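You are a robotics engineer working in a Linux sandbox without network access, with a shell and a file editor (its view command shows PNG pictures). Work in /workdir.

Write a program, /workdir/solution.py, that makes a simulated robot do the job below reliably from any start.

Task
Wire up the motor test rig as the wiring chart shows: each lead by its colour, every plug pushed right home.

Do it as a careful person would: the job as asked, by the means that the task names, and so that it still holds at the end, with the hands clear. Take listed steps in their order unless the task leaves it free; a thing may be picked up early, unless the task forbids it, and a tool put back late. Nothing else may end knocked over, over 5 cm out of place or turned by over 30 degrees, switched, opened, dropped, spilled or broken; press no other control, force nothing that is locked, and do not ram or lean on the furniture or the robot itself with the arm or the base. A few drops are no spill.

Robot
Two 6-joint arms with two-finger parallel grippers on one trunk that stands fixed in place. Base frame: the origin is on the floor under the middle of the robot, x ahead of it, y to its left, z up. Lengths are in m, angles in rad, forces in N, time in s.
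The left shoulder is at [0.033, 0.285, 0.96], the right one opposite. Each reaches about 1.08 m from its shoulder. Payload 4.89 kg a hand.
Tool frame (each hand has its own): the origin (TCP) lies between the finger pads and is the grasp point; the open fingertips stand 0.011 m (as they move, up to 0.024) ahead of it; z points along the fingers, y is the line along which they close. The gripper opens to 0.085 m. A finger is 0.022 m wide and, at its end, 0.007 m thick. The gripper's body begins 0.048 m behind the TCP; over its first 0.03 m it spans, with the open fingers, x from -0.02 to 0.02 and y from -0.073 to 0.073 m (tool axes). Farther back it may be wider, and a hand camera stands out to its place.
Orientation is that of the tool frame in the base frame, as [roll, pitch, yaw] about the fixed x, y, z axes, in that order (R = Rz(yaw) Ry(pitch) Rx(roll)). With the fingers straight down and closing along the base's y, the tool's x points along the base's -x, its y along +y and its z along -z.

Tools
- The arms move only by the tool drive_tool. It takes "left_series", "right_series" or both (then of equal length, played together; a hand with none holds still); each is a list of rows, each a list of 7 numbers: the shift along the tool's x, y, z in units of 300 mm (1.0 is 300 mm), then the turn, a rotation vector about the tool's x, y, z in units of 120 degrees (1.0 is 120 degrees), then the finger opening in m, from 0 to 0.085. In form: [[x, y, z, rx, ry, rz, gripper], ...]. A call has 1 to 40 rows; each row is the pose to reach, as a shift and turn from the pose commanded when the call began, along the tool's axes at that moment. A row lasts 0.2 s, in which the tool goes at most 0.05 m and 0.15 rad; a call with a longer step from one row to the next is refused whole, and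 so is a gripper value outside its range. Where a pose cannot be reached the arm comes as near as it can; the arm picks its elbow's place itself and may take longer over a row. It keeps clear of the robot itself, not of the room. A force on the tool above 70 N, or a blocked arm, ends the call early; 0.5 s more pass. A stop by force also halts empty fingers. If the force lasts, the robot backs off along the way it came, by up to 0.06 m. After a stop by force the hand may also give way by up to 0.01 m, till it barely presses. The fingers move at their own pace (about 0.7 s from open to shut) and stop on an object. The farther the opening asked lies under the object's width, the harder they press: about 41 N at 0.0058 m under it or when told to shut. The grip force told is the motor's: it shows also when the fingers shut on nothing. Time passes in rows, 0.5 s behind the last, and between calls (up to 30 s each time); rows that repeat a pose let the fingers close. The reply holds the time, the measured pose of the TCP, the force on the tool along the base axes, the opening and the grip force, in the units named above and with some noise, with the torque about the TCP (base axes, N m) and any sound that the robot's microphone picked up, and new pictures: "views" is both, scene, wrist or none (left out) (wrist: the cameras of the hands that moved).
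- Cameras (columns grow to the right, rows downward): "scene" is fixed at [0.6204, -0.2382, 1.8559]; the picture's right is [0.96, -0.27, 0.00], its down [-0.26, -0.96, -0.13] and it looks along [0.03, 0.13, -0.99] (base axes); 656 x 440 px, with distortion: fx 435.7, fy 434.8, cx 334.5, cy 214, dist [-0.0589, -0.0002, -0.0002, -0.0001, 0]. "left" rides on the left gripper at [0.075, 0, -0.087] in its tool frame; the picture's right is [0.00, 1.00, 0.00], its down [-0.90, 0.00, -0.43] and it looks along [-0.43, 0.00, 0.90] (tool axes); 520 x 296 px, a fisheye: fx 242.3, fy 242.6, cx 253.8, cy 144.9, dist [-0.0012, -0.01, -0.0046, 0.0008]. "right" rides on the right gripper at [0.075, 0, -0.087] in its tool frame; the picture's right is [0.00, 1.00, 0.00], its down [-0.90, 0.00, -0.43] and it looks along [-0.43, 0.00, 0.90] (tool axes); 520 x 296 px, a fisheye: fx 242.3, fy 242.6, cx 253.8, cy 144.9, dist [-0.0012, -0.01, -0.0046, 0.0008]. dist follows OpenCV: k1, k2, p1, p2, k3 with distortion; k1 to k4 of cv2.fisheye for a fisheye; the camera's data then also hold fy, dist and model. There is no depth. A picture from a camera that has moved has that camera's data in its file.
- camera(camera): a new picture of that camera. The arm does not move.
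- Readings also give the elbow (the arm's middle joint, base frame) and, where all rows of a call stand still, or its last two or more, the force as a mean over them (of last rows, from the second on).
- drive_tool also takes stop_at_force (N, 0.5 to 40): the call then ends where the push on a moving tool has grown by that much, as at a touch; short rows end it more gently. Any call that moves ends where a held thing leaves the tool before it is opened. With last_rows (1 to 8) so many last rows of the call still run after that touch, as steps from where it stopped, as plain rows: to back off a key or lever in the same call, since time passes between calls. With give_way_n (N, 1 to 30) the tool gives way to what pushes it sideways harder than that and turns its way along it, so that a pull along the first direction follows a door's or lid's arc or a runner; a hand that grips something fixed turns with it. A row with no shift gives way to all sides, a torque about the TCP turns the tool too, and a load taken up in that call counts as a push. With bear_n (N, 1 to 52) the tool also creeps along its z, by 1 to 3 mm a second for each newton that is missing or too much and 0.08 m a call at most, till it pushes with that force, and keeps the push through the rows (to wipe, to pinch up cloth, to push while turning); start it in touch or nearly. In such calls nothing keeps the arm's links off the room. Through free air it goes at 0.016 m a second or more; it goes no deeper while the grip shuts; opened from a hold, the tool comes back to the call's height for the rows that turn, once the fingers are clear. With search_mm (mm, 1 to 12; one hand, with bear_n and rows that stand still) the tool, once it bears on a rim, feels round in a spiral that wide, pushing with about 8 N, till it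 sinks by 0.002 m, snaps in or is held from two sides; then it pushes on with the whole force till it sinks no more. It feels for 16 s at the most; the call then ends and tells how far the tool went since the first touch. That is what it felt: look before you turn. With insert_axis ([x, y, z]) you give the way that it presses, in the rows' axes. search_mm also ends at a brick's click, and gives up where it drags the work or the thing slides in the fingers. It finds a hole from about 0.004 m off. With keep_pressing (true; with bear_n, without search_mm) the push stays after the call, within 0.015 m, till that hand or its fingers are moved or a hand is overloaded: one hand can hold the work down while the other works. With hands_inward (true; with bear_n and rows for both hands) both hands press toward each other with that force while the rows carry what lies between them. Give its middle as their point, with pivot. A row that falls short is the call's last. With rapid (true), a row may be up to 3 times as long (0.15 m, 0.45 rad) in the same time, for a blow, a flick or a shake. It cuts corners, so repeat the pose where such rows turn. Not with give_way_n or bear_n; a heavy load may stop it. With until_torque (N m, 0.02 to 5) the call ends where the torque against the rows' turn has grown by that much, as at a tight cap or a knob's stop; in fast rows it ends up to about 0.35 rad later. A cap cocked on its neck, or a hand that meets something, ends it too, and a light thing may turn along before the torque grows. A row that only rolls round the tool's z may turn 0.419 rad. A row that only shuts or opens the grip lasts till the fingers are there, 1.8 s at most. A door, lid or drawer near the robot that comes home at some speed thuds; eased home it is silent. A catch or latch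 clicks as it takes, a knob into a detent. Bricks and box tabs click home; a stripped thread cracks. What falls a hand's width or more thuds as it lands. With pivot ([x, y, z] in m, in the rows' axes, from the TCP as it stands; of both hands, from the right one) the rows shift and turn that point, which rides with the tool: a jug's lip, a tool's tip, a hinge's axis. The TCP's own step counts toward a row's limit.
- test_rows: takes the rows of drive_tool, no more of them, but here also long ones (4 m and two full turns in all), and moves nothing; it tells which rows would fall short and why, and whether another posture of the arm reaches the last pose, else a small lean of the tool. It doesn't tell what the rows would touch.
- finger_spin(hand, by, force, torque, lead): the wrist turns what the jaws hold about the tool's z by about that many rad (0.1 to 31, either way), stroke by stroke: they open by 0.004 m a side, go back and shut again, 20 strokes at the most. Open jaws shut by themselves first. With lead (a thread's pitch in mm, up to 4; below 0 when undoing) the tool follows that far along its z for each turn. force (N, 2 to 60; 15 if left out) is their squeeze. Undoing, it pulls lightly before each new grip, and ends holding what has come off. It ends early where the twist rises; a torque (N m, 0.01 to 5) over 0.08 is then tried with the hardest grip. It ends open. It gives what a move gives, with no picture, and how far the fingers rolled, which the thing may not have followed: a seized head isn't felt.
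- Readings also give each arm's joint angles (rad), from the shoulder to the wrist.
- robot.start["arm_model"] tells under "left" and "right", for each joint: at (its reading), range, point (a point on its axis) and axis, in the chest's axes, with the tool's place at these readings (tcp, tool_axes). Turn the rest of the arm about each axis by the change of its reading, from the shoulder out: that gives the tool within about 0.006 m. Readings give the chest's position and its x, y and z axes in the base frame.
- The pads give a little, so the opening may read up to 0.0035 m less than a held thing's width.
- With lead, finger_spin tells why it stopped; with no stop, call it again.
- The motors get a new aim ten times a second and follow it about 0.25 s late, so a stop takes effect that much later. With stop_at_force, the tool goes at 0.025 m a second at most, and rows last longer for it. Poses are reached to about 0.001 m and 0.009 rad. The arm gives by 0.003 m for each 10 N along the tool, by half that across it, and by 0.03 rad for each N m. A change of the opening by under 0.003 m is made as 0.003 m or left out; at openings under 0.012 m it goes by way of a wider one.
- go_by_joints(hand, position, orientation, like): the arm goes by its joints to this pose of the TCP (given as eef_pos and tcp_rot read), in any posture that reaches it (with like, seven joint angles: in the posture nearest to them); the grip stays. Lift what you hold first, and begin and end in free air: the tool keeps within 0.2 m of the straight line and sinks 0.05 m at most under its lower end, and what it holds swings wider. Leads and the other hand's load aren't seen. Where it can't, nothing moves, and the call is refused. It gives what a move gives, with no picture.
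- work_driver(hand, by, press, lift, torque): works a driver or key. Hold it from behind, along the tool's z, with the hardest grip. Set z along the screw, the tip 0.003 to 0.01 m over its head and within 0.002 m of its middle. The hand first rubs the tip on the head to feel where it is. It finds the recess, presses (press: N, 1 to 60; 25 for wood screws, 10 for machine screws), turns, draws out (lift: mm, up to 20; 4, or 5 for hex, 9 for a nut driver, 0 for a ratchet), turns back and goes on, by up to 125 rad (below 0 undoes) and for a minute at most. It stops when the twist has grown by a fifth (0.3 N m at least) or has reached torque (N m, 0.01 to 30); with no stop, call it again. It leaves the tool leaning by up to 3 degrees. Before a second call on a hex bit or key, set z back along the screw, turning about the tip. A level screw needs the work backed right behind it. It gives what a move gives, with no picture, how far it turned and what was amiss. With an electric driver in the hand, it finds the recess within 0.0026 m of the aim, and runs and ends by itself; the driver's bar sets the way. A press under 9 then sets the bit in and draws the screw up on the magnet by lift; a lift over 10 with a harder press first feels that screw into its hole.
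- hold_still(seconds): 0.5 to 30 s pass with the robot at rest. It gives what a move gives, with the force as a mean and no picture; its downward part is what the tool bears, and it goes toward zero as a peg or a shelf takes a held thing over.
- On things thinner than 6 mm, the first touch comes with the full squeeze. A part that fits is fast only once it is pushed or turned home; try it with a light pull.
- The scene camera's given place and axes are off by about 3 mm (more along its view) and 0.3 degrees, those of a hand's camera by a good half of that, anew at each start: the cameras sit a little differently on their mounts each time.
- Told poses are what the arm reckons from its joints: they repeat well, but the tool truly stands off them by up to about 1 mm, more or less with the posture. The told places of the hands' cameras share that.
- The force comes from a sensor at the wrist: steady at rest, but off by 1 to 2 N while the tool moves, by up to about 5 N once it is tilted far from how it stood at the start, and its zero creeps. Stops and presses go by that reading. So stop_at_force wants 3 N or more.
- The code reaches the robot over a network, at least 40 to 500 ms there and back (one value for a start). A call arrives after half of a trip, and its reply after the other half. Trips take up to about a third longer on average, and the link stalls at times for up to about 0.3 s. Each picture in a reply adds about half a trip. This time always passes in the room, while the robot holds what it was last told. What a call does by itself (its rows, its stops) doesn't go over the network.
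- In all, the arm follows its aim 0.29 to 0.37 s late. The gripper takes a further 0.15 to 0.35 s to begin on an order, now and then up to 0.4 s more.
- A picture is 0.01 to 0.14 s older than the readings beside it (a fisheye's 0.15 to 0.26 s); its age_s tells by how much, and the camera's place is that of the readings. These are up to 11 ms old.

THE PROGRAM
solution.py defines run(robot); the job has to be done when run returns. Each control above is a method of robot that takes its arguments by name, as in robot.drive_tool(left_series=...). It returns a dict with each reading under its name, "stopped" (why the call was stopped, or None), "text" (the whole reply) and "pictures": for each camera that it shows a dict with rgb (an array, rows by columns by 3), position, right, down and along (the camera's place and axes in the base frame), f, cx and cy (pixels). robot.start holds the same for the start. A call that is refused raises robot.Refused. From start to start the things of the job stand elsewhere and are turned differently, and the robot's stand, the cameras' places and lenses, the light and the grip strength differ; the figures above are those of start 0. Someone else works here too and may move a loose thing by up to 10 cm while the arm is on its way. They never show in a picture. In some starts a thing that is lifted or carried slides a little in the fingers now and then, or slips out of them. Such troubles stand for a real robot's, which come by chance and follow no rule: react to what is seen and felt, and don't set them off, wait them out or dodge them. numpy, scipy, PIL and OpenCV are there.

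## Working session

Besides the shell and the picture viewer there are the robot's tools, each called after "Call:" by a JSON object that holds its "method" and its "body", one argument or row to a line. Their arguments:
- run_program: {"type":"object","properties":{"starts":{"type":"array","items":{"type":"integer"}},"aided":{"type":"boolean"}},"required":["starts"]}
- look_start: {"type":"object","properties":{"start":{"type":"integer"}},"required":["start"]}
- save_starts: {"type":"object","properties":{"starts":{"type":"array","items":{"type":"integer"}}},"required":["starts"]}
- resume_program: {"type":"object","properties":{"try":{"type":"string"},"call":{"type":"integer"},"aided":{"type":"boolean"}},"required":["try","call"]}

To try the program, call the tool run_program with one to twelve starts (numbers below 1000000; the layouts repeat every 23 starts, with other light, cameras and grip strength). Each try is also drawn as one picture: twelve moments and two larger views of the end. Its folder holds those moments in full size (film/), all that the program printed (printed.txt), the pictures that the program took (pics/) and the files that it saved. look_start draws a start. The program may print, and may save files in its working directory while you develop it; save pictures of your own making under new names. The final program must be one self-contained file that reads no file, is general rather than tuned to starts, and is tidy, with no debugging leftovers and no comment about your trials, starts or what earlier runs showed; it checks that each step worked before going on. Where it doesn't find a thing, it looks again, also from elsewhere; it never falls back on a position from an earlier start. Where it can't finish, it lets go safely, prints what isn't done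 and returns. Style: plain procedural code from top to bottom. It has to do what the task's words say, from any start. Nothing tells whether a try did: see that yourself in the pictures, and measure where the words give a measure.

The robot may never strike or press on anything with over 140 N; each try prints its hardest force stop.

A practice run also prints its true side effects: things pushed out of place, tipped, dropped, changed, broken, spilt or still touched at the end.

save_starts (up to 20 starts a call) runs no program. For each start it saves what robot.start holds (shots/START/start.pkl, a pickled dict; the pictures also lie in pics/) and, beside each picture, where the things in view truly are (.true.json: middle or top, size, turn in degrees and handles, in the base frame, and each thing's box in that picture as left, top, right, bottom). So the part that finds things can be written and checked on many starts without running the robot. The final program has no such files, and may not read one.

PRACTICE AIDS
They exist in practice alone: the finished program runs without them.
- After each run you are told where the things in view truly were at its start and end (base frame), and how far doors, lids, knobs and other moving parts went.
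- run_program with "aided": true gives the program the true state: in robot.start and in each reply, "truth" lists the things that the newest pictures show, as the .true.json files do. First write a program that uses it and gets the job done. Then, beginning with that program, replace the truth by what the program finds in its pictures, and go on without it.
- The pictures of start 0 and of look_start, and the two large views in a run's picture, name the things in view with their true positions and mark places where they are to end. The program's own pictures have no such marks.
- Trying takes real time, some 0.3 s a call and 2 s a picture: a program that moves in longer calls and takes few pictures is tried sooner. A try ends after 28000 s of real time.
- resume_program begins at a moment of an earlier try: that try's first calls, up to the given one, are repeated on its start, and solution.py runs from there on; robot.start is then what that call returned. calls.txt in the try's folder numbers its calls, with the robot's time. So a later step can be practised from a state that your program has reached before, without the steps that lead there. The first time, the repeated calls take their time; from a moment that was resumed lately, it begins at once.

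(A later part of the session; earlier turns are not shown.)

Call:
{"method": "run_program", "body": {
  "starts": [3024,3025,3026,3027,3028,3029,3030,3031,3032,3033,3034,3035],
  "aided": false
}}

```text
start 3024: the program ran to its end; ended at 494 s after 247 calls; force stops 0; side effects: none; picture: runs/041_start3024/film.png
truly, at the start (base frame, m): red lead middle [0.677, 0.347, 0.743]; red plug middle [0.809, 0.348, 0.747], turned -105.0 degrees; red plug middle [0.79, 0.279, 0.747], turned -105.0 degrees; yellow lead middle [0.637, 0.114, 0.744]; yellow plug middle [0.765, 0.153, 0.747], turned -88.0 degrees; yellow plug middle [0.763, 0.077, 0.747], turned -91.0 degrees; black lead middle [0.66, 0.017, 0.743]; black plug middle [0.789, -0.006, 0.747], turned -116.0 degrees; black plug middle [0.757, -0.071, 0.747], turned -116.0 degrees; green lead middle [0.608, -0.242, 0.742]; green plug middle [0.712, -0.161, 0.747], turned -68.0 degrees; green plug middle [0.739, -0.228, 0.747], turned -68.0 degrees; blue lead middle [0.537, -0.365, 0.728]; blue plug middle [0.663, -0.337, 0.747], turned -93.0 degrees; blue plug middle [0.659, -0.408, 0.747], turned -93.0 degrees
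truly, at the end (base frame, m): red lead middle [0.731, 0.144, 0.763]; red plug middle [0.854, 0.192, 0.792], turned -90.0 degrees; red plug middle [0.854, 0.101, 0.792], turned -90.0 degrees; yellow lead middle [0.763, 0.073, 0.768]; yellow plug middle [0.854, 0.248, 0.792], turned -90.0 degrees; yellow plug middle [0.854, -0.102, 0.792], turned -90.0 degrees; black lead middle [0.759, -0.126, 0.767]; black plug middle [0.854, 0.045, 0.792], turned -90.0 degrees; black plug middle [0.854, -0.297, 0.792], turned -90.0 degrees; green lead middle [0.763, -0.182, 0.76]; green plug middle [0.854, -0.011, 0.792], turned -90.0 degrees; green plug middle [0.854, -0.351, 0.792], turned -90.0 degrees; blue lead middle [0.731, -0.199, 0.761]; blue plug middle [0.854, -0.158, 0.792], turned -90.0 degrees; blue plug middle [0.854, -0.243, 0.792], turned -90.0 degrees; radio tuning knob middle [0.531, 0.701, 0.906], turned to 0.0 degrees (shut 0.0, open 270.0)
truly, parts that move: radio tuning knob turns from 0 (shut) to 270 (open) degrees: 0 at the start, 0 to 0 on the way, 0 at the end
All ten plugs are home.

start 3025: the program ran to its end; ended at 540 s after 271 calls; force stops 0; side effects: none; picture: runs/041_start3025/film.png
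truly, at the start (base frame, m): red lead middle [0.611, 0.324, 0.742]; red plug middle [0.742, 0.337, 0.747], turned -100.0 degrees; red plug middle [0.729, 0.266, 0.747], turned -100.0 degrees; yellow lead middle [0.66, 0.007, 0.743]; yellow plug middle [0.736, 0.114, 0.747], turned -51.0 degrees; yellow plug middle [0.781, 0.058, 0.747], turned -50.0 degrees; black lead middle [0.649, -0.125, 0.744]; black plug middle [0.753, -0.043, 0.747], turned -67.0 degrees; black plug middle [0.78, -0.111, 0.747], turned -68.0 degrees; green lead middle [0.671, -0.284, 0.743]; green plug middle [0.791, -0.23, 0.747], turned -81.0 degrees; green plug middle [0.802, -0.301, 0.747], turned -81.0 degrees; blue lead middle [0.731, -0.422, 0.743]; blue plug middle [0.862, -0.432, 0.747], turned -110.0 degrees; blue plug middle [0.837, -0.5, 0.747], turned -110.0 degrees; radio tuning knob middle [0.531, 0.701, 0.906], turned to 0.0 degrees (shut 0.0, open 270.0)
truly, at the end (base frame, m): red lead middle [0.731, 0.144, 0.763]; red plug middle [0.854, 0.192, 0.792], turned -90.0 degrees; red plug middle [0.854, 0.101, 0.792], turned -90.0 degrees; yellow lead middle [0.768, 0.074, 0.761]; yellow plug middle [0.854, 0.248, 0.792], turned -90.0 degrees; yellow plug middle [0.854, -0.102, 0.792], turned -90.0 degrees; black lead middle [0.765, -0.126, 0.759]; black plug middle [0.854, 0.045, 0.792], turned -90.0 degrees; black plug middle [0.854, -0.297, 0.792], turned -90.0 degrees; green lead middle [0.761, -0.181, 0.762]; green plug middle [0.854, -0.011, 0.792], turned -90.0 degrees; green plug middle [0.854, -0.351, 0.792], turned -90.0 degrees; blue lead middle [0.732, -0.203, 0.762]; blue plug middle [0.854, -0.158, 0.792], turned -90.0 degrees; blue plug middle [0.854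, -0.243, 0.792], turned -90.0 degrees
truly, parts that move: radio tuning knob turns from 0 (shut) to 270 (open) degrees: 0 at the start, 0 to 0 on the way, 0 at the end
All ten plugs are home.

start 3026: the program ran to its end; ended at 510 s after 253 calls; force stops 0; side effects: none; picture: runs/041_start3026/film.png
truly, at the start (base frame, m): red lead middle [0.716, 0.328, 0.743]; red plug middle [0.841, 0.37, 0.747], turned -87.0 degrees; red plug middle [0.845, 0.298, 0.747], turned -87.0 degrees; yellow lead middle [0.662, 0.084, 0.743]; yellow plug middle [0.79, 0.053, 0.747], turned -119.0 degrees; yellow plug middle [0.755, -0.009, 0.747], turned -119.0 degrees; black lead middle [0.673, -0.103, 0.743]; black plug middle [0.798, -0.06, 0.747], turned -87.0 degrees; black plug middle [0.802, -0.132, 0.747], turned -87.0 degrees; green lead middle [0.649, -0.253, 0.743]; green plug middle [0.767, -0.196, 0.747], turned -80.0 degrees; green plug middle [0.78, -0.267, 0.747], turned -80.0 degrees; blue lead middle [0.649, -0.435, 0.743]; blue plug middle [0.772, -0.388, 0.747], turned -85.0 degrees; blue plug middle [0.778, -0.459, 0.747], turned -85.0 degrees
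truly, at the end (base frame, m): red lead middle [0.73, 0.096, 0.762]; red plug middle [0.854, 0.142, 0.792], turned -90.0 degrees; red plug middle [0.854, 0.051, 0.792], turned -90.0 degrees; yellow lead middle [0.764, 0.023, 0.767]; yellow plug middle [0.854, 0.198, 0.792], turned -90.0 degrees; yellow plug middle [0.854, -0.152, 0.792], turned -90.0 degrees; black lead middle [0.761, -0.175, 0.765]; black plug middle [0.854, -0.005, 0.792], turned -90.0 degrees; black plug middle [0.854, -0.347, 0.792], turned -90.0 degrees; green lead middle [0.764, -0.231, 0.759]; green plug middle [0.854, -0.061, 0.792], turned -90.0 degrees; green plug middle [0.854, -0.401, 0.792], turned -90.0 degrees; blue lead middle [0.732, -0.242, 0.761]; blue plug middle [0.854, -0.208, 0.792], turned -90.0 degrees; blue plug middle [0.854, -0.293, 0.792], turned -90.0 degrees
All ten plugs are home.

start 3027: the program ran to its end; ended at 616 s after 285 calls; force stops 0; side effects: none; picture: runs/041_start3027/film.png
truly, at the start (base frame, m): red lead middle [0.68, 0.301, 0.743]; red plug middle [0.811, 0.284, 0.747], turned -114.0 degrees; red plug middle [0.782, 0.217, 0.747], turned -114.0 degrees; yellow lead middle [0.659, 0.112, 0.743]; yellow plug middle [0.775, 0.171, 0.747], turned -78.0 degrees; yellow plug middle [0.791, 0.101, 0.747], turned -84.0 degrees; black lead middle [0.634, -0.02, 0.745]; black plug middle [0.761, 0.016, 0.747], turned -88.0 degrees; black plug middle [0.761, -0.059, 0.747], turned -91.0 degrees; green lead middle [0.612, -0.167, 0.742]; green plug middle [0.74, -0.198, 0.747], turned -116.0 degrees; green plug middle [0.704, -0.26, 0.747], turned -121.0 degrees; blue lead middle [0.691, -0.561, 0.743]; blue plug middle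 [0.768, -0.454, 0.747], turned -52.0 degrees; blue plug middle [0.813, -0.511, 0.747], turned -52.0 degrees
truly, at the end (base frame, m): red lead middle [0.731, 0.093, 0.762]; red plug middle [0.854, 0.142, 0.792], turned -90.0 degrees; red plug middle [0.854, 0.051, 0.792], turned -90.0 degrees; yellow lead middle [0.766, 0.023, 0.764]; yellow plug middle [0.854, 0.198, 0.792], turned -90.0 degrees; yellow plug middle [0.854, -0.152, 0.792], turned -90.0 degrees; black lead middle [0.763, -0.176, 0.761]; black plug middle [0.854, -0.005, 0.792], turned -90.0 degrees; black plug middle [0.854, -0.347, 0.792], turned -90.0 degrees; green lead middle [0.764, -0.231, 0.759]; green plug middle [0.854, -0.061, 0.792], turned -90.0 degrees; green plug middle [0.854, -0.401, 0.792], turned -90.0 degrees; blue lead middle [0.731, -0.248, 0.763]; blue plug middle [0.854, -0.208, 0.792], turned -90.0 degrees; blue plug middle [0.854, -0.293, 0.792], turned -90.0 degrees
truly, parts that move: radio tuning knob turns from 0 (shut) to 270 (open) degrees: 0 at the start, 0 to 0 on the way, 0 at the end
All ten plugs are home.

start 3028: the program ran to its end; ended at 551 s after 261 calls; force stops 0; side effects: none; picture: runs/041_start3028/film.png
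truly, at the start (base frame, m): red lead middle [0.604, 0.195, 0.742]; red plug middle [0.719, 0.263, 0.747], turned -75.0 degrees; red plug middle [0.732, 0.193, 0.747], turned -76.0 degrees; yellow lead middle [0.65, 0.065, 0.744]; yellow plug middle [0.774, 0.113, 0.747], turned -82.0 degrees; yellow plug middle [0.779, 0.041, 0.747], turned -87.0 degrees; black lead middle [0.649, -0.102, 0.743]; black plug middle [0.765, -0.04, 0.747], turned -78.0 degrees; black plug middle [0.781, -0.11, 0.747], turned -78.0 degrees; green lead middle [0.675, -0.301, 0.743]; green plug middle [0.793, -0.24, 0.747], turned -79.0 degrees; green plug middle [0.807, -0.311, 0.747], turned -79.0 degrees; blue lead middle [0.667, -0.346, 0.744]; blue plug middle [0.793, -0.386, 0.747], turned -123.0 degrees; blue plug middle [0.753, -0.446, 0.747], turned -122.0 degrees
truly, at the end (base frame, m): red lead middle [0.731, 0.094, 0.762]; red plug middle [0.854, 0.142, 0.792], turned -90.0 degrees; red plug middle [0.854, 0.051, 0.792], turned -90.0 degrees; yellow lead middle [0.764, 0.022, 0.766]; yellow plug middle [0.854, 0.198, 0.792], turned -90.0 degrees; yellow plug middle [0.854, -0.152, 0.792], turned -90.0 degrees; black lead middle [0.759, -0.176, 0.767]; black plug middle [0.854, -0.005, 0.792], turned -90.0 degrees; black plug middle [0.854, -0.347, 0.792], turned -90.0 degrees; green lead middle [0.763, -0.231, 0.76]; green plug middle [0.854, -0.061, 0.792], turned -89.0 degrees; green plug middle [0.854, -0.401, 0.792], turned -90.0 degrees; blue lead middle [0.731, -0.255, 0.761]; blue plug middle [0.854, -0.208, 0.792], turned -90.0 degrees; blue plug middle [0.854, -0.293, 0.792], turned -90.0 degrees; wiring chart middle [1.142, -0.154, 0.873], turned -93.0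 degrees
truly, parts that move: radio tuning knob turns from 0 (shut) to 270 (open) degrees: 0 at the start, 0 to 0 on the way, 0 at the end
All ten plugs are home.

start 3029: the program ran to its end; ended at 612 s after 267 calls; force stops 0; side effects: none; picture: runs/041_start3029/film.png
truly, at the start (base frame, m): red lead middle [0.597, 0.189, 0.743]; red plug middle [0.689, 0.284, 0.747], turned -60.0 degrees; red plug middle [0.724, 0.221, 0.747], turned -59.0 degrees; yellow lead middle [0.648, 0.091, 0.744]; yellow plug middle [0.762, 0.159, 0.747], turned -76.0 degrees; yellow plug middle [0.78, 0.089, 0.747], turned -76.0 degrees; black lead middle [0.666, -0.083, 0.743]; black plug middle [0.797, -0.099, 0.747], turned -113.0 degrees; black plug middle [0.769, -0.166, 0.747], turned -113.0 degrees; green lead middle [0.675, -0.245, 0.743]; green plug middle [0.807, -0.237, 0.747], turned -102.0 degrees; green plug middle [0.791, -0.308, 0.747], turned -102.0 degrees; blue lead middle [0.615, -0.536, 0.742]; blue plug middle [0.712, -0.447, 0.747], turned -63.0 degrees; blue plug middle [0.744, -0.511, 0.747], turned -63.0 degrees
truly, at the end (base frame, m): red lead middle [0.731, 0.097, 0.762]; red plug middle [0.854, 0.142, 0.792], turned -89.0 degrees; red plug middle [0.854, 0.051, 0.792], turned -90.0 degrees; yellow lead middle [0.761, 0.022, 0.771]; yellow plug middle [0.854, 0.198, 0.792], turned -89.0 degrees; yellow plug middle [0.854, -0.152, 0.792], turned -90.0 degrees; black lead middle [0.764, -0.175, 0.761]; black plug middle [0.854, -0.005, 0.792], turned -90.0 degrees; black plug middle [0.854, -0.347, 0.792], turned -90.0 degrees; green lead middle [0.763, -0.231, 0.759]; green plug middle [0.854, -0.061,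 0.792], turned -90.0 degrees; green plug middle [0.854, -0.401, 0.792], turned -90.0 degrees; blue lead middle [0.731, -0.248, 0.763]; blue plug middle [0.854, -0.208, 0.792], turned -90.0 degrees; blue plug middle [0.854, -0.293, 0.792], turned -90.0 degrees
truly, parts that move: radio tuning knob turns from 0 (shut) to 270 (open) degrees: 0 at the start, 0 to 0 on the way, 0 at the end
All ten plugs are home.

start 3030: the program ran to its end; ended at 600 s after 266 calls; force stops 0; side effects: none; picture: runs/041_start3030/film.png
truly, at the start (base frame, m): red lead middle [0.638, 0.34, 0.743]; red plug middle [0.762, 0.296, 0.747], turned -126.0 degrees; red plug middle [0.72, 0.237, 0.747], turned -126.0 degrees; yellow lead middle [0.65, 0.047, 0.743]; yellow plug middle [0.752, 0.13, 0.747], turned -66.0 degrees; yellow plug middle [0.781, 0.064, 0.747], turned -66.0 degrees; black lead middle [0.688, -0.075, 0.743]; black plug middle [0.813, -0.033, 0.747], turned -87.0 degrees; black plug middle [0.816, -0.105, 0.747], turned -87.0 degrees; green lead middle [0.625, -0.216, 0.743]; green plug middle [0.747, -0.168, 0.747], turned -85.0 degrees; green plug middle [0.754, -0.24, 0.747], turned -85.0 degrees; blue lead middle [0.683, -0.457, 0.743]; blue plug middle [0.782, -0.371, 0.747], turned -65.0 degrees; blue plug middle [0.813, -0.436, 0.747], turned -65.0 degrees
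truly, at the end (base frame, m): red lead middle [0.731, 0.144, 0.763]; red plug middle [0.854, 0.192, 0.792], turned -90.0 degrees; red plug middle [0.854, 0.101, 0.792], turned -90.0 degrees; yellow lead middle [0.765, 0.073, 0.766]; yellow plug middle [0.854, 0.248, 0.792], turned -90.0 degrees; yellow plug middle [0.854, -0.102, 0.792], turned -90.0 degrees; black lead middle [0.765, -0.124, 0.758]; black plug middle [0.854, 0.045, 0.792], turned -90.0 degrees; black plug middle [0.854, -0.297, 0.792], turned -90.0 degrees; green lead middle [0.763, -0.183, 0.761]; green plug middle [0.854, -0.011, 0.792], turned -90.0 degrees; green plug middle [0.854, -0.351, 0.792], turned -90.0 degrees; blue lead middle [0.731, -0.197, 0.763]; blue plug middle [0.854, -0.158, 0.792], turned -90.0 degrees; blue plug middle [0.854, -0.243, 0.792], turned -90.0 degrees
All ten plugs are home.

start 3031: the program ran to its end; ended at 674 s after 292 calls; force stops 0; side effects: none; picture: runs/041_start3031/film.png
truly, at the start (base frame, m): red lead middle [0.689, 0.3, 0.743]; red plug middle [0.82, 0.311, 0.747], turned -101.0 degrees; red plug middle [0.806, 0.241, 0.747], turned -101.0 degrees; yellow lead middle [0.675, 0.024, 0.743]; yellow plug middle [0.805, 0.047, 0.747], turned -96.0 degrees; yellow plug middle [0.798, -0.025, 0.747], turned -96.0 degrees; black lead middle [0.672, -0.142, 0.743]; black plug middle [0.801, -0.117, 0.747], turned -95.0 degrees; black plug middle [0.795, -0.189, 0.747], turned -95.0 degrees; green lead middle [0.656, -0.343, 0.743]; green plug middle [0.761, -0.263, 0.747], turned -69.0 degrees; green plug middle [0.787, -0.33, 0.747], turned -69.0 degrees; blue lead middle [0.713, -0.582, 0.742]; blue plug middle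 [0.805, -0.483, 0.747], turned -51.0 degrees; blue plug middle [0.85, -0.539, 0.747], turned -51.0 degrees
truly, at the end (base frame, m): red lead middle [0.731, 0.094, 0.763]; red plug middle [0.854, 0.142, 0.792], turned -90.0 degrees; red plug middle [0.854, 0.051, 0.792], turned -90.0 degrees; yellow lead middle [0.767, 0.023, 0.763]; yellow plug middle [0.854, 0.198, 0.792], turned -90.0 degrees; yellow plug middle [0.854, -0.152, 0.792], turned -90.0 degrees; black lead middle [0.764, -0.175, 0.759]; black plug middle [0.854, -0.005, 0.792], turned -90.0 degrees; black plug middle [0.854, -0.347, 0.792], turned -90.0 degrees; green lead middle [0.764, -0.231, 0.761]; green plug middle [0.854, -0.061, 0.792], turned -90.0 degrees; green plug middle [0.854, -0.401, 0.792], turned -90.0 degrees; blue lead middle [0.737, -0.25, 0.767]; blue plug middle [0.854, -0.293, 0.792], turned -90.0 degrees; blue plug middle [0.854, -0.208, 0.792], turned -90.0 degrees
truly, parts that move: radio tuning knob turns from 0 (shut) to 270 (open) degrees: 0 at the start, 0 to 0 on the way, 0 at the end
All ten plugs are home.

start 3032: the program ran to its end; ended at 653 s after 280 calls; force stops 0; side effects: none; picture: runs/041_start3032/film.png
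truly, at the start (base frame, m): red lead middle [0.67, 0.266, 0.743]; red plug middle [0.795, 0.306, 0.747], turned -88.0 degrees; red plug middle [0.798, 0.234, 0.747], turned -87.0 degrees; yellow lead middle [0.664, 0.164, 0.744]; yellow plug middle [0.796, 0.155, 0.747], turned -110.0 degrees; yellow plug middle [0.771, 0.088, 0.747], turned -111.0 degrees; black lead middle [0.671, -0.057, 0.743]; black plug middle [0.792, -0.001, 0.747], turned -81.0 degrees; black plug middle [0.8, -0.074, 0.747], turned -81.0 degrees; green lead middle [0.662, -0.205, 0.744]; green plug middle [0.792, -0.226, 0.747], turned -114.0 degrees; green plug middle [0.761, -0.291, 0.747], turned -115.0 degrees; blue lead middle [0.609, -0.542, 0.742]; blue plug middle [0.685, -0.434, 0.747], turned -51.0 degrees; blue plug middle [0.73, -0.49, 0.747], turned -51.0 degrees
truly, at the end (base frame, m): red lead middle [0.733, 0.091, 0.76]; red plug middle [0.854, 0.142, 0.792], turned -90.0 degrees; red plug middle [0.854, 0.051, 0.792], turned -90.0 degrees; yellow lead middle [0.763, 0.022, 0.766]; yellow plug middle [0.854, 0.198, 0.792], turned -89.0 degrees; yellow plug middle [0.854, -0.152, 0.792], turned -90.0 degrees; black lead middle [0.765, -0.176, 0.758]; black plug middle [0.854, -0.005, 0.792], turned -90.0 degrees; black plug middle [0.854, -0.347, 0.792], turned -90.0 degrees; green lead middle [0.763, -0.231, 0.76]; green plug middle [0.854, -0.061, 0.792], turned -90.0 degrees; green plug middle [0.854, -0.401, 0.792], turned -90.0 degrees; blue lead middle [0.731, -0.248, 0.763]; blue plug middle [0.854, -0.208, 0.792], turned -90.0 degrees; blue plug middle [0.854, -0.293, 0.792], turned -90.0 degrees; wiring chart middle [1.134, -0.159, 0.873], turned -91.0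 degrees
truly, parts that move: radio tuning knob turns from 0 (shut) to 270 (open) degrees: 0 at the start, 0 to 0 on the way, 0 at the end
All ten plugs are home.

start 3033: the program ran to its end; ended at 623 s after 294 calls; force stops 0; side effects: none; picture: runs/041_start3033/film.png
truly, at the start (base frame, m): red lead middle [0.646, 0.238, 0.743]; red plug middle [0.769, 0.286, 0.747], turned -85.0 degrees; red plug middle [0.776, 0.214, 0.747], turned -85.0 degrees; yellow lead middle [0.618, 0.018, 0.743]; yellow plug middle [0.724, 0.103, 0.747], turned -69.0 degrees; yellow plug middle [0.744, 0.032, 0.747], turned -64.0 degrees; black lead middle [0.687, -0.106, 0.744]; black plug middle [0.818, -0.071, 0.747], turned -84.0 degrees; black plug middle [0.811, -0.143, 0.747], turned -93.0 degrees; green lead middle [0.643, -0.255, 0.743]; green plug middle [0.773, -0.22, 0.747], turned -93.0 degrees; green plug middle [0.769, -0.291, 0.747], turned -97.0 degrees; blue lead middle [0.638, -0.338, 0.744]; blue plug middle [0.765, -0.374, 0.747], turned -122.0 degrees; blue plug middle [0.728, -0.436, 0.747], turned -121.0 degrees
truly, at the end (base frame, m): red lead middle [0.732, 0.147, 0.761]; red plug middle [0.854, 0.192, 0.792], turned -90.0 degrees; red plug middle [0.854, 0.101, 0.792], turned -90.0 degrees; yellow lead middle [0.766, 0.067, 0.771]; yellow plug middle [0.854, 0.248, 0.792], turned -89.0 degrees; yellow plug middle [0.854, -0.102, 0.792], turned -90.0 degrees; black lead middle [0.761, -0.125, 0.764]; black plug middle [0.854, 0.045, 0.792], turned -89.0 degrees; black plug middle [0.854, -0.297, 0.792], turned -91.0 degrees; green lead middle [0.761, -0.179, 0.763]; green plug middle [0.854, -0.011, 0.792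], turned -90.0 degrees; green plug middle [0.854, -0.351, 0.792], turned -91.0 degrees; blue lead middle [0.731, -0.197, 0.762]; blue plug middle [0.854, -0.158, 0.792], turned -90.0 degrees; blue plug middle [0.854, -0.243, 0.792], turned -90.0 degrees
truly, parts that move: radio tuning knob turns from 0 (shut) to 270 (open) degrees: 0 at the start, 0 to 0 on the way, 0 at the end
All ten plugs are home.

start 3034: the program ran to its end; ended at 535 s after 280 calls; force stops 0; side effects: none; picture: runs/041_start3034/film.png
truly, at the start (base frame, m): red lead middle [0.681, 0.329, 0.743]; red plug middle [0.79, 0.403, 0.747], turned -71.0 degrees; red plug middle [0.813, 0.335, 0.747], turned -71.0 degrees; yellow lead middle [0.67, 0.19, 0.744]; yellow plug middle [0.802, 0.187, 0.747], turned -105.0 degrees; yellow plug middle [0.781, 0.118, 0.747], turned -107.0 degrees; black lead middle [0.656, -0.087, 0.745]; black plug middle [0.771, -0.008, 0.747], turned -70.0 degrees; black plug middle [0.796, -0.076, 0.747], turned -70.0 degrees; green lead middle [0.593, -0.127, 0.742]; green plug middle [0.723, -0.145, 0.747], turned -114.0 degrees; green plug middle [0.694, -0.211, 0.747], turned -114.0 degrees; blue lead middle [0.67, -0.227, 0.743]; blue plug middle [0.795, -0.271, 0.747], turned -125.0 degrees; blue plug middle [0.753, -0.33, 0.747], turned -125.0 degrees
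truly, at the end (base frame, m): red lead middle [0.73, 0.145, 0.762]; red plug middle [0.854, 0.192, 0.792], turned -90.0 degrees; red plug middle [0.854, 0.101, 0.792], turned -90.0 degrees; yellow lead middle [0.763, 0.072, 0.769]; yellow plug middle [0.854, 0.248, 0.792], turned -90.0 degrees; yellow plug middle [0.854, -0.102, 0.792], turned -90.0 degrees; black lead middle [0.754, -0.126, 0.768]; black plug middle [0.854, 0.045, 0.792], turned -90.0 degrees; black plug middle [0.854, -0.297, 0.792], turned -90.0 degrees; green lead middle [0.758, -0.179, 0.769]; green plug middle [0.854, -0.011, 0.792], turned -90.0 degrees; green plug middle [0.854, -0.351, 0.792], turned -90.0 degrees; blue lead middle [0.733, -0.198, 0.759]; blue plug middle [0.854, -0.158, 0.792], turned -90.0 degrees; blue plug middle [0.854, -0.243, 0.792], turned -90.0 degrees
truly, parts that move: radio tuning knob turns from 0 (shut) to 270 (open) degrees: 0 at the start, 0 to 0 on the way, 0 at the end
All ten plugs are home.

start 3035: the program ran to its end; ended at 499 s after 243 calls; force stops 0; side effects: none; picture: runs/041_start3035/film.png
truly, at the start (base frame, m): red lead middle [0.66, 0.285, 0.743]; red plug middle [0.791, 0.278, 0.747], turned -109.0 degrees; red plug middle [0.768, 0.21, 0.747], turned -109.0 degrees; yellow lead middle [0.634, 0.129, 0.743]; yellow plug middle [0.766, 0.121, 0.747], turned -109.0 degrees; yellow plug middle [0.742, 0.053, 0.747], turned -109.0 degrees; black lead middle [0.64, -0.154, 0.743]; black plug middle [0.744, -0.06, 0.747], turned -63.0 degrees; black plug middle [0.777, -0.124, 0.747], turned -63.0 degrees; green lead middle [0.584, -0.187, 0.741]; green plug middle [0.714, -0.212, 0.747], turned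 -117.0 degrees; green plug middle [0.681, -0.276, 0.747], turned -117.0 degrees; blue lead middle [0.663, -0.479, 0.743]; blue plug middle [0.793, -0.455, 0.747], turned -95.0 degrees; blue plug middle [0.786, -0.526, 0.747], turned -95.0 degrees
truly, at the end (base frame, m): red lead middle [0.731, 0.093, 0.763]; red plug middle [0.854, 0.142, 0.792], turned -90.0 degrees; red plug middle [0.854, 0.051, 0.792], turned -90.0 degrees; yellow lead middle [0.765, 0.022, 0.765]; yellow plug middle [0.854, 0.198, 0.792], turned -90.0 degrees; yellow plug middle [0.854, -0.152, 0.792], turned -90.0 degrees; black lead middle [0.758, -0.176, 0.761]; black plug middle [0.854, -0.005, 0.792], turned -90.0 degrees; black plug middle [0.854, -0.347, 0.792], turned -90.0 degrees; green lead middle [0.764, -0.23, 0.758]; green plug middle [0.854, -0.061, 0.792], turned -90.0 degrees; green plug middle [0.854, -0.401, 0.792], turned -90.0 degrees; blue lead middle [0.731, -0.249, 0.762]; blue plug middle [0.854, -0.208, 0.792], turned -90.0 degrees; blue plug middle [0.854, -0.293, 0.792], turned -90.0 degrees
All ten plugs are home.
```

Call:
{"method": "run_program", "body": {
  "starts": [3036,3037,3038,3039,3040,3041,3042,3043,3044,3045,3046],
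  "aided": false
}}

```text
start 3036: the program ran to its end; ended at 557 s after 245 calls; force stops 0; side effects: none; picture: runs/042_start3036/film.png
truly, at the start (base frame, m): red lead middle [0.614, 0.117, 0.742]; red plug middle [0.713, 0.205, 0.747], turned -64.0 degrees; red plug middle [0.744, 0.14, 0.747], turned -64.0 degrees; yellow lead middle [0.677, -0.08, 0.743]; yellow plug middle [0.77, 0.013, 0.747], turned -61.0 degrees; yellow plug middle [0.806, -0.049, 0.747], turned -60.0 degrees; black lead middle [0.678, -0.165, 0.744]; black plug middle [0.81, -0.172, 0.747], turned -109.0 degrees; black plug middle [0.786, -0.24, 0.747], turned -109.0 degrees; green lead middle [0.559, -0.318, 0.737]; green plug middle [0.678, -0.262, 0.747], turned -80.0 degrees; green plug middle [0.69, -0.333, 0.747], turned -80.0 degrees; blue lead middle [0.613, -0.43, 0.742]; blue plug middle [0.745, -0.433, 0.747], turned -107.0 degrees; blue plug middle [0.723, -0.502, 0.747], turned -107.0 degrees
truly, at the end (base frame, m): red lead middle [0.731, 0.044, 0.763]; red plug middle [0.854, 0.092, 0.792], turned -90.0 degrees; red plug middle [0.854, 0.001, 0.792], turned -90.0 degrees; yellow lead middle [0.769, -0.027, 0.759]; yellow plug middle [0.854, 0.148, 0.792], turned -90.0 degrees; yellow plug middle [0.854, -0.202, 0.792], turned -90.0 degrees; black lead middle [0.764, -0.226, 0.759]; black plug middle [0.854, -0.055, 0.792], turned -90.0 degrees; black plug middle [0.854, -0.397, 0.792], turned -90.0 degrees; green lead middle [0.762, -0.281, 0.761]; green plug middle [0.854, -0.111, 0.792], turned -90.0 degrees; green plug middle [0.854, -0.451, 0.792], turned -90.0 degrees; blue lead middle [0.731, -0.298, 0.763]; blue plug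 middle [0.854, -0.258, 0.792], turned -90.0 degrees; blue plug middle [0.854, -0.343, 0.792], turned -90.0 degrees
truly, parts that move: radio tuning knob turns from 0 (shut) to 270 (open) degrees: 0 at the start, 0 to 0 on the way, 0 at the end
All ten plugs are home.

start 3037: the program ran to its end; ended at 675 s after 349 calls; force stops 0; side effects: none; picture: runs/042_start3037/film.png
truly, at the start (base frame, m): red lead middle [0.605, 0.198, 0.745]; red plug middle [0.732, 0.228, 0.747], turned -92.0 degrees; red plug middle [0.732, 0.156, 0.747], turned -89.0 degrees; yellow lead middle [0.678, 0.137, 0.746]; yellow plug middle [0.809, 0.159, 0.747], turned -96.0 degrees; yellow plug middle [0.801, 0.088, 0.747], turned -97.0 degrees; black lead middle [0.665, 0.078, 0.743]; black plug middle [0.788, 0.031, 0.747], turned -127.0 degrees; black plug middle [0.744, -0.026, 0.747], turned -127.0 degrees; green lead middle [0.637, -0.268, 0.743]; green plug middle [0.74, -0.19, 0.747], turned -65.0 degrees; green plug middle [0.771, -0.256, 0.747], turned -65.0 degrees; blue lead middle [0.583, -0.421, 0.74]; blue plug middle [0.688, -0.342, 0.747], turned -69.0 degrees; blue plug middle [0.714, -0.41, 0.747], turned -69.0 degrees
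truly, at the end (base frame, m): red lead middle [0.734, 0.179, 0.763]; red plug middle [0.854, 0.192, 0.792], turned -90.0 degrees; red plug middle [0.854, 0.101, 0.792], turned -90.0 degrees; yellow lead middle [0.767, 0.073, 0.763]; yellow plug middle [0.854, 0.248, 0.792], turned -90.0 degrees; yellow plug middle [0.854, -0.102, 0.792], turned -90.0 degrees; black lead middle [0.766, -0.123, 0.759]; black plug middle [0.854, 0.045, 0.792], turned -90.0 degrees; black plug middle [0.854, -0.297, 0.792], turned -90.0 degrees; green lead middle [0.763, -0.18, 0.761]; green plug middle [0.854, -0.011, 0.792], turned -90.0 degrees; green plug middle [0.854, -0.351, 0.792], turned -90.0 degrees; blue lead middle [0.731, -0.198, 0.763]; blue plug middle [0.854, -0.158, 0.792], turned -90.0 degrees; blue plug middle [0.854, -0.243, 0.792], turned -90.0 degrees
All ten plugs are home.

start 3038: the program ran to its end; ended at 577 s after 254 calls; force stops 0; side effects: none; picture: runs/042_start3038/film.png
truly, at the start (base frame, m): red lead middle [0.588, 0.255, 0.741]; red plug middle [0.69, 0.338, 0.747], turned -67.0 degrees; red plug middle [0.719, 0.272, 0.747], turned -67.0 degrees; yellow lead middle [0.64, 0.027, 0.743]; yellow plug middle [0.749, 0.102, 0.747], turned -71.0 degrees; yellow plug middle [0.772, 0.034, 0.747], turned -73.0 degrees; black lead middle [0.636, -0.075, 0.744]; black plug middle [0.763, -0.036, 0.747], turned -87.0 degrees; black plug middle [0.764, -0.108, 0.747], turned -89.0 degrees; green lead middle [0.657, -0.248, 0.743]; green plug middle [0.753, -0.157, 0.747], turned -62.0 degrees; green plug middle [0.786, -0.221, 0.747], turned -62.0 degrees; blue lead middle [0.634, -0.467, 0.743]; blue plug middle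 [0.744, -0.395, 0.747], turned -73.0 degrees; blue plug middle [0.766, -0.464, 0.747], turned -73.0 degrees
truly, at the end (base frame, m): red lead middle [0.731, 0.144, 0.762]; red plug middle [0.854, 0.192, 0.792], turned -90.0 degrees; red plug middle [0.854, 0.101, 0.792], turned -90.0 degrees; yellow lead middle [0.767, 0.073, 0.761]; yellow plug middle [0.854, 0.248, 0.792], turned -90.0 degrees; yellow plug middle [0.854, -0.102, 0.792], turned -90.0 degrees; black lead middle [0.765, -0.126, 0.76]; black plug middle [0.854, 0.045, 0.792], turned -90.0 degrees; black plug middle [0.854, -0.297, 0.792], turned -91.0 degrees; green lead middle [0.761, -0.181, 0.762]; green plug middle [0.854, -0.011, 0.792], turned -90.0 degrees; green plug middle [0.854, -0.351, 0.792], turned -90.0 degrees; blue lead middle [0.731, -0.198, 0.762]; blue plug middle [0.854, -0.158, 0.792], turned -90.0 degrees; blue plug middle [0.854, -0.243, 0.792], turned -90.0 degrees; wiring chart middle [1.131, -0.098, 0.873], turned -89.0 degrees
truly, parts that move: radio tuning knob turns from 0 (shut) to 270 (open) degrees: 0 at the start, 0 to 0 on the way, 0 at the end
All ten plugs are home.

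start 3039: the program ran to its end; ended at 625 s after 279 calls; force stops 0; side effects: none; picture: runs/042_start3039/film.png
truly, at the start (base frame, m): red lead middle [0.605, 0.211, 0.743]; red plug middle [0.686, 0.315, 0.747], turned -53.0 degrees; red plug middle [0.729, 0.257, 0.747], turned -54.0 degrees; yellow lead middle [0.657, 0.178, 0.743]; yellow plug middle [0.784, 0.145, 0.747], turned -119.0 degrees; yellow plug middle [0.749, 0.083, 0.747], turned -118.0 degrees; black lead middle [0.67, -0.063, 0.744]; black plug middle [0.787, -0.003, 0.747], turned -78.0 degrees; black plug middle [0.802, -0.073, 0.747], turned -78.0 degrees; green lead middle [0.609, -0.132, 0.742]; green plug middle [0.741, -0.129, 0.747], turned -105.0 degrees; green plug middle [0.723, -0.198, 0.747], turned -105.0 degrees; blue lead middle [0.641, -0.47, 0.743]; blue plug middle [0.725, -0.368, 0.747], turned -55.0 degrees; blue plug middle [0.766, -0.427, 0.747], turned -55.0 degrees; radio tuning knob middle [0.531, 0.701, 0.906], turned to 0.0 degrees (shut 0.0, open 270.0)
truly, at the end (base frame, m): red lead middle [0.732, 0.147, 0.761]; red plug middle [0.854, 0.192, 0.792], turned -90.0 degrees; red plug middle [0.854, 0.101, 0.792], turned -90.0 degrees; yellow lead middle [0.764, 0.074, 0.769]; yellow plug middle [0.854, 0.248, 0.792], turned -90.0 degrees; yellow plug middle [0.854, -0.102, 0.792], turned -90.0 degrees; black lead middle [0.763, -0.126, 0.761]; black plug middle [0.854, 0.045, 0.792], turned -90.0 degrees; black plug middle [0.854, -0.297, 0.792], turned -90.0 degrees; green lead middle [0.765, -0.18, 0.759]; green plug middle [0.854, -0.011, 0.792], turned -90.0 degrees; green plug middle [0.854, -0.351, 0.792], turned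 -90.0 degrees; blue lead middle [0.731, -0.198, 0.763]; blue plug middle [0.854, -0.158, 0.792], turned -90.0 degrees; blue plug middle [0.854, -0.243, 0.792], turned -90.0 degrees
truly, parts that move: radio tuning knob turns from 0 (shut) to 270 (open) degrees: 0 at the start, 0 to 0 on the way, 0 at the end
All ten plugs are home.

start 3040: the program ran to its end; ended at 596 s after 245 calls; force stops 0; side effects: none; picture: runs/042_start3040/film.png
truly, at the start (base frame, m): red lead middle [0.606, 0.386, 0.742]; red plug middle [0.732, 0.346, 0.747], turned -123.0 degrees; red plug middle [0.692, 0.286, 0.747], turned -123.0 degrees; yellow lead middle [0.679, 0.154, 0.743]; yellow plug middle [0.811, 0.159, 0.747], turned -104.0 degrees; yellow plug middle [0.794, 0.089, 0.747], turned -104.0 degrees; black lead middle [0.663, -0.074, 0.743]; black plug middle [0.764, 0.004, 0.747], turned -71.0 degrees; black plug middle [0.8, -0.064, 0.747], turned -70.0 degrees; green lead middle [0.633, -0.09, 0.743]; green plug middle [0.754, -0.143, 0.747], turned -125.0 degrees; green plug middle [0.711, -0.199, 0.747], turned -127.0 degrees; blue lead middle [0.643, -0.31, 0.743]; blue plug middle [0.774, -0.293, 0.747], turned -99.0 degrees; blue plug middle [0.763, -0.364, 0.747], turned -99.0 degrees
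truly, at the end (base frame, m): red lead middle [0.731, 0.144, 0.762]; red plug middle [0.854, 0.192, 0.792], turned -90.0 degrees; red plug middle [0.854, 0.101, 0.792], turned -90.0 degrees; yellow lead middle [0.763, 0.073, 0.767]; yellow plug middle [0.854, 0.248, 0.792], turned -90.0 degrees; yellow plug middle [0.854, -0.102, 0.792], turned -90.0 degrees; black lead middle [0.758, -0.126, 0.768]; black plug middle [0.854, 0.045, 0.792], turned -90.0 degrees; black plug middle [0.854, -0.297, 0.792], turned -90.0 degrees; green lead middle [0.76, -0.179, 0.765]; green plug middle [0.854, -0.011, 0.792], turned -90.0 degrees; green plug middle [0.854, -0.351, 0.792], turned -90.0 degrees; blue lead middle [0.733, -0.203, 0.76]; blue plug middle [0.854, -0.158, 0.792], turned -90.0 degrees; blue plug middle [0.854, -0.243, 0.792], turned -90.0 degrees
truly, parts that move: radio tuning knob turns from 0 (shut) to 270 (open) degrees: 0 at the start, 0 to 0 on the way, 0 at the end
All ten plugs are home.

start 3041: the program ran to its end; ended at 578 s after 269 calls; force stops 0; side effects: none; picture: runs/042_start3041/film.png
truly, at the start (base frame, m): red lead middle [0.56, 0.277, 0.736]; red plug middle [0.684, 0.32, 0.747], turned -87.0 degrees; red plug middle [0.688, 0.248, 0.747], turned -87.0 degrees; yellow lead middle [0.654, 0.026, 0.744]; yellow plug middle [0.759, 0.108, 0.747], turned -65.0 degrees; yellow plug middle [0.785, 0.038, 0.747], turned -68.0 degrees; black lead middle [0.672, -0.099, 0.745]; black plug middle [0.788, -0.04, 0.747], turned -80.0 degrees; black plug middle [0.805, -0.111, 0.747], turned -79.0 degrees; green lead middle [0.67, -0.203, 0.743]; green plug middle [0.802, -0.207, 0.747], turned -108.0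 degrees; green plug middle [0.78, -0.276, 0.747], turned -108.0 degrees; blue lead middle [0.71, -0.496, 0.743]; blue plug middle [0.822, -0.426, 0.747], turned -74.0 degrees; blue plug middle [0.842, -0.495, 0.747], turned -74.0 degrees
truly, at the end (base frame, m): red lead middle [0.732, 0.145, 0.761]; red plug middle [0.854, 0.192, 0.792], turned -90.0 degrees; red plug middle [0.854, 0.101, 0.792], turned -90.0 degrees; yellow lead middle [0.762, 0.075, 0.768]; yellow plug middle [0.854, 0.248, 0.792], turned -90.0 degrees; yellow plug middle [0.854, -0.102, 0.792], turned -91.0 degrees; black lead middle [0.769, -0.128, 0.76]; black plug middle [0.854, 0.045, 0.792], turned -90.0 degrees; black plug middle [0.854, -0.297, 0.792], turned -91.0 degrees; green lead middle [0.761, -0.181, 0.763]; green plug middle [0.854, -0.011, 0.792], turned -90.0 degrees; green plug middle [0.854, -0.351, 0.792], turned -90.0 degrees; blue lead middle [0.749, -0.19, 0.766]; blue plug middle [0.854, -0.243, 0.792], turned -90.0 degrees; blue plug middle [0.854, -0.158, 0.792], turned -90.0 degrees
truly, parts that move: radio tuning knob turns from 0 (shut) to 270 (open) degrees: 0 at the start, 0 to 0 on the way, 0 at the end
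All ten plugs are home.

start 3042: the program ran to its end; ended at 440 s after 222 calls; force stops 0; side effects: none; picture: runs/042_start3042/film.png
truly, at the start (base frame, m): red lead middle [0.61, 0.235, 0.742]; red plug middle [0.717, 0.312, 0.747], turned -70.0 degrees; red plug middle [0.741, 0.244, 0.747], turned -70.0 degrees; yellow lead middle [0.634, 0.012, 0.743]; yellow plug middle [0.722, 0.11, 0.747], turned -58.0 degrees; yellow plug middle [0.76, 0.049, 0.747], turned -58.0 degrees; black lead middle [0.63, -0.048, 0.744]; black plug middle [0.755, -0.004, 0.747], turned -87.0 degrees; black plug middle [0.759, -0.076, 0.747], turned -87.0 degrees; green lead middle [0.588, -0.234, 0.741]; green plug middle [0.694, -0.155, 0.747], turned -69.0 degrees; green plug middle [0.719, -0.222, 0.747], turned -69.0 degrees; blue lead middle [0.67, -0.383, 0.743]; blue plug middle [0.8, -0.409, 0.747], turned -117.0 degrees; blue plug middle [0.766, -0.473, 0.747], turned -117.0 degrees
truly, at the end (base frame, m): red lead middle [0.731, 0.143, 0.762]; red plug middle [0.854, 0.192, 0.792], turned -90.0 degrees; red plug middle [0.854, 0.101, 0.792], turned -90.0 degrees; yellow lead middle [0.767, 0.073, 0.761]; yellow plug middle [0.854, 0.248, 0.792], turned -90.0 degrees; yellow plug middle [0.854, -0.102, 0.792], turned -90.0 degrees; black lead middle [0.765, -0.126, 0.759]; black plug middle [0.854, 0.045, 0.792], turned -90.0 degrees; black plug middle [0.854, -0.297, 0.792], turned -90.0 degrees; green lead middle [0.761, -0.181, 0.762]; green plug middle [0.854, -0.011, 0.792], turned -90.0 degrees; green plug middle [0.854, -0.351, 0.792], turned -90.0 degrees; blue lead middle [0.731, -0.199, 0.762]; blue plug middle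 [0.854, -0.158, 0.792], turned -90.0 degrees; blue plug middle [0.854, -0.243, 0.792], turned -90.0 degrees
truly, parts that move: radio tuning knob turns from 0 (shut) to 270 (open) degrees: 0 at the start, 0 to 0 on the way, 0 at the end
All ten plugs are home.

start 3043: the program ran to its end; ended at 579 s after 295 calls; force stops 0; side effects: none; picture: runs/042_start3043/film.png
truly, at the start (base frame, m): red lead middle [0.652, 0.336, 0.743]; red plug middle [0.777, 0.295, 0.747], turned -124.0 degrees; red plug middle [0.737, 0.235, 0.747], turned -124.0 degrees; yellow lead middle [0.663, 0.08, 0.743]; yellow plug middle [0.788, 0.121, 0.747], turned -88.0 degrees; yellow plug middle [0.791, 0.049, 0.747], turned -88.0 degrees; black lead middle [0.645, -0.125, 0.743]; black plug middle [0.743, -0.037, 0.747], turned -64.0 degrees; black plug middle [0.774, -0.101, 0.747], turned -64.0 degrees; green lead middle [0.65, -0.317, 0.743]; green plug middle [0.743, -0.224, 0.747], turned -61.0 degrees; green plug middle [0.778, -0.287, 0.747], turned -61.0 degrees; blue lead middle [0.667, -0.362, 0.744]; blue plug middle [0.797, -0.344, 0.747], turned -97.0 degrees; blue plug middle [0.788, -0.416, 0.747], turned -97.0 degrees
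truly, at the end (base frame, m): red lead middle [0.731, 0.144, 0.763]; red plug middle [0.854, 0.192, 0.792], turned -90.0 degrees; red plug middle [0.854, 0.101, 0.792], turned -90.0 degrees; yellow lead middle [0.765, 0.073, 0.764]; yellow plug middle [0.854, 0.248, 0.792], turned -90.0 degrees; yellow plug middle [0.854, -0.102, 0.792], turned -90.0 degrees; black lead middle [0.765, -0.126, 0.759]; black plug middle [0.854, 0.045, 0.792], turned -90.0 degrees; black plug middle [0.854, -0.297, 0.792], turned -90.0 degrees; green lead middle [0.774, -0.187, 0.763]; green plug middle [0.854, -0.011, 0.792], turned -89.0 degrees; green plug middle [0.854, -0.351, 0.792], turned -91.0 degrees; blue lead middle [0.777, -0.253, 0.778]; blue plug middle [0.854, -0.158, 0.792], turned -89.0 degrees; blue plug middle [0.854, -0.243, 0.792], turned -90.0 degrees; radio tuning knob middle [0.531, 0.701, 0.906], turned to 0.0 degrees (shut 0.0, open 270.0)
truly, parts that move: radio volume knob turns from 0 (shut) to 270 (open) degrees: 0 at the start, 0 to 0 on the way, 0 at the end; radio tuning knob turns from 0 (shut) to 270 (open) degrees: 0 at the start, 0 to 0 on the way, 0 at the end
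All ten plugs are home.

start 3044: the program ran to its end; ended at 553 s after 282 calls; force stops 0; side effects: none; picture: runs/042_start3044/film.png
truly, at the start (base frame, m): red lead middle [0.622, 0.306, 0.743]; red plug middle [0.749, 0.272, 0.747], turned -121.0 degrees; red plug middle [0.713, 0.21, 0.747], turned -121.0 degrees; yellow lead middle [0.658, -0.009, 0.744]; yellow plug middle [0.766, 0.067, 0.747], turned -71.0 degrees; yellow plug middle [0.79, -0.001, 0.747], turned -71.0 degrees; black lead middle [0.665, -0.123, 0.743]; black plug middle [0.782, -0.063, 0.747], turned -79.0 degrees; black plug middle [0.796, -0.134, 0.747], turned -79.0 degrees; green lead middle [0.614, -0.283, 0.742]; green plug middle [0.732, -0.224, 0.747], turned -80.0 degrees; green plug middle [0.745, -0.295, 0.747], turned -80.0 degrees; blue lead middle [0.672, -0.363, 0.744]; blue plug middle [0.803, -0.372, 0.747], turned -109.0 degrees; blue plug middle [0.779, -0.44, 0.747], turned -109.0 degrees
truly, at the end (base frame, m): red lead middle [0.731, 0.094, 0.763]; red plug middle [0.854, 0.142, 0.792], turned -90.0 degrees; red plug middle [0.854, 0.051, 0.792], turned -90.0 degrees; yellow lead middle [0.764, 0.023, 0.766]; yellow plug middle [0.854, 0.198, 0.792], turned -90.0 degrees; yellow plug middle [0.854, -0.152, 0.792], turned -90.0 degrees; black lead middle [0.762, -0.175, 0.764]; black plug middle [0.854, -0.005, 0.792], turned -90.0 degrees; black plug middle [0.854, -0.347, 0.792], turned -90.0 degrees; green lead middle [0.765, -0.231, 0.759]; green plug middle [0.854, -0.061, 0.792], turned -90.0 degrees; green plug middle [0.854, -0.401, 0.792], turned -90.0 degrees; blue lead middle [0.732, -0.257, 0.761]; blue plug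 middle [0.854, -0.208, 0.792], turned -90.0 degrees; blue plug middle [0.854, -0.293, 0.792], turned -90.0 degrees
truly, parts that move: radio tuning knob turns from 0 (shut) to 270 (open) degrees: 0 at the start, 0 to 0 on the way, 0 at the end
All ten plugs are home.

start 3045: the program ran to its end; ended at 460 s after 221 calls; force stops 0; side effects: none; picture: runs/042_start3045/film.png
truly, at the start (base frame, m): red lead middle [0.595, 0.269, 0.742]; red plug middle [0.706, 0.339, 0.747], turned -74.0 degrees; red plug middle [0.727, 0.27, 0.747], turned -74.0 degrees; yellow lead middle [0.665, 0.083, 0.743]; yellow plug middle [0.779, 0.149, 0.747], turned -76.0 degrees; yellow plug middle [0.796, 0.079, 0.747], turned -76.0 degrees; black lead middle [0.681, -0.118, 0.743]; black plug middle [0.802, -0.066, 0.747], turned -84.0 degrees; black plug middle [0.811, -0.137, 0.747], turned -83.0 degrees; green lead middle [0.666, -0.184, 0.744]; green plug middle [0.794, -0.2, 0.747], turned -113.0 degrees; green plug middle [0.77, -0.267, 0.747], turned -107.0 degrees; blue lead middle [0.664, -0.457, 0.743]; blue plug middle [0.771, -0.38, 0.747], turned -70.0 degrees; blue plug middle [0.795, -0.447, 0.747], turned -70.0 degrees
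truly, at the end (base frame, m): red lead middle [0.731, 0.144, 0.763]; red plug middle [0.854, 0.192, 0.792], turned -90.0 degrees; red plug middle [0.854, 0.101, 0.792], turned -90.0 degrees; yellow lead middle [0.764, 0.072, 0.767]; yellow plug middle [0.854, 0.248, 0.792], turned -90.0 degrees; yellow plug middle [0.854, -0.102, 0.792], turned -90.0 degrees; black lead middle [0.764, -0.126, 0.76]; black plug middle [0.854, 0.045, 0.792], turned -90.0 degrees; black plug middle [0.854, -0.297, 0.792], turned -90.0 degrees; green lead middle [0.764, -0.182, 0.76]; green plug middle [0.854, -0.011, 0.792], turned -90.0 degrees; green plug middle [0.854, -0.351, 0.792], turned -90.0 degrees; blue lead middle [0.731, -0.198, 0.763]; blue plug middle [0.854, -0.158, 0.792], turned -90.0 degrees; blue plug middle [0.854, -0.243, 0.792], turned -90.0 degrees
truly, parts that move: radio tuning knob turns from 0 (shut) to 270 (open) degrees: 0 at the start, 0 to 0 on the way, 0 at the end
All ten plugs are home.

start 3046: the program ran to its end; ended at 567 s after 263 calls; force stops 0; side effects: none; picture: runs/042_start3046/film.png
truly, at the start (base frame, m): red lead middle [0.642, 0.312, 0.743]; red plug middle [0.759, 0.373, 0.747], turned -78.0 degrees; red plug middle [0.773, 0.301, 0.747], turned -77.0 degrees; yellow lead middle [0.674, 0.199, 0.743]; yellow plug middle [0.802, 0.223, 0.747], turned -93.0 degrees; yellow plug middle [0.799, 0.151, 0.747], turned -92.0 degrees; black lead middle [0.636, -0.056, 0.743]; black plug middle [0.731, 0.036, 0.747], turned -62.0 degrees; black plug middle [0.765, -0.028, 0.747], turned -62.0 degrees; green lead middle [0.607, -0.241, 0.742]; green plug middle [0.706, -0.155, 0.747], turned -65.0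 degrees; green plug middle [0.737, -0.22, 0.747], turned -66.0 degrees; blue lead middle [0.658, -0.297, 0.744]; blue plug middle [0.789, -0.32, 0.747], turned -115.0 degrees; blue plug middle [0.757, -0.385, 0.747], turned -115.0 degrees; radio tuning knob middle [0.531, 0.701, 0.906], turned to 0.0 degrees (shut 0.0, open 270.0)
truly, at the end (base frame, m): red lead middle [0.738, 0.133, 0.761]; red plug middle [0.854, 0.192, 0.792], turned -90.0 degrees; red plug middle [0.854, 0.101, 0.792], turned -90.0 degrees; yellow lead middle [0.764, 0.074, 0.767]; yellow plug middle [0.854, 0.248, 0.792], turned -90.0 degrees; yellow plug middle [0.854, -0.102, 0.792], turned -90.0 degrees; black lead middle [0.763, -0.13, 0.763]; black plug middle [0.854, 0.045, 0.792], turned -90.0 degrees; black plug middle [0.854, -0.297, 0.792], turned -90.0 degrees; green lead middle [0.761, -0.181, 0.763]; green plug middle [0.854, -0.011, 0.792], turned -90.0 degrees; green plug middle [0.854, -0.351, 0.792], turned -91.0 degrees; blue lead middle [0.731, -0.202, 0.761]; blue plug middle [0.854, -0.158, 0.792], turned -90.0 degrees; blue plug middle [0.854, -0.243, 0.792], turned -90.0 degrees
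truly, parts that move: radio tuning knob turns from 0 (shut) to 270 (open) degrees: 0 at the start, 0 to 0 on the way, 0 at the end
All ten plugs are home.
```

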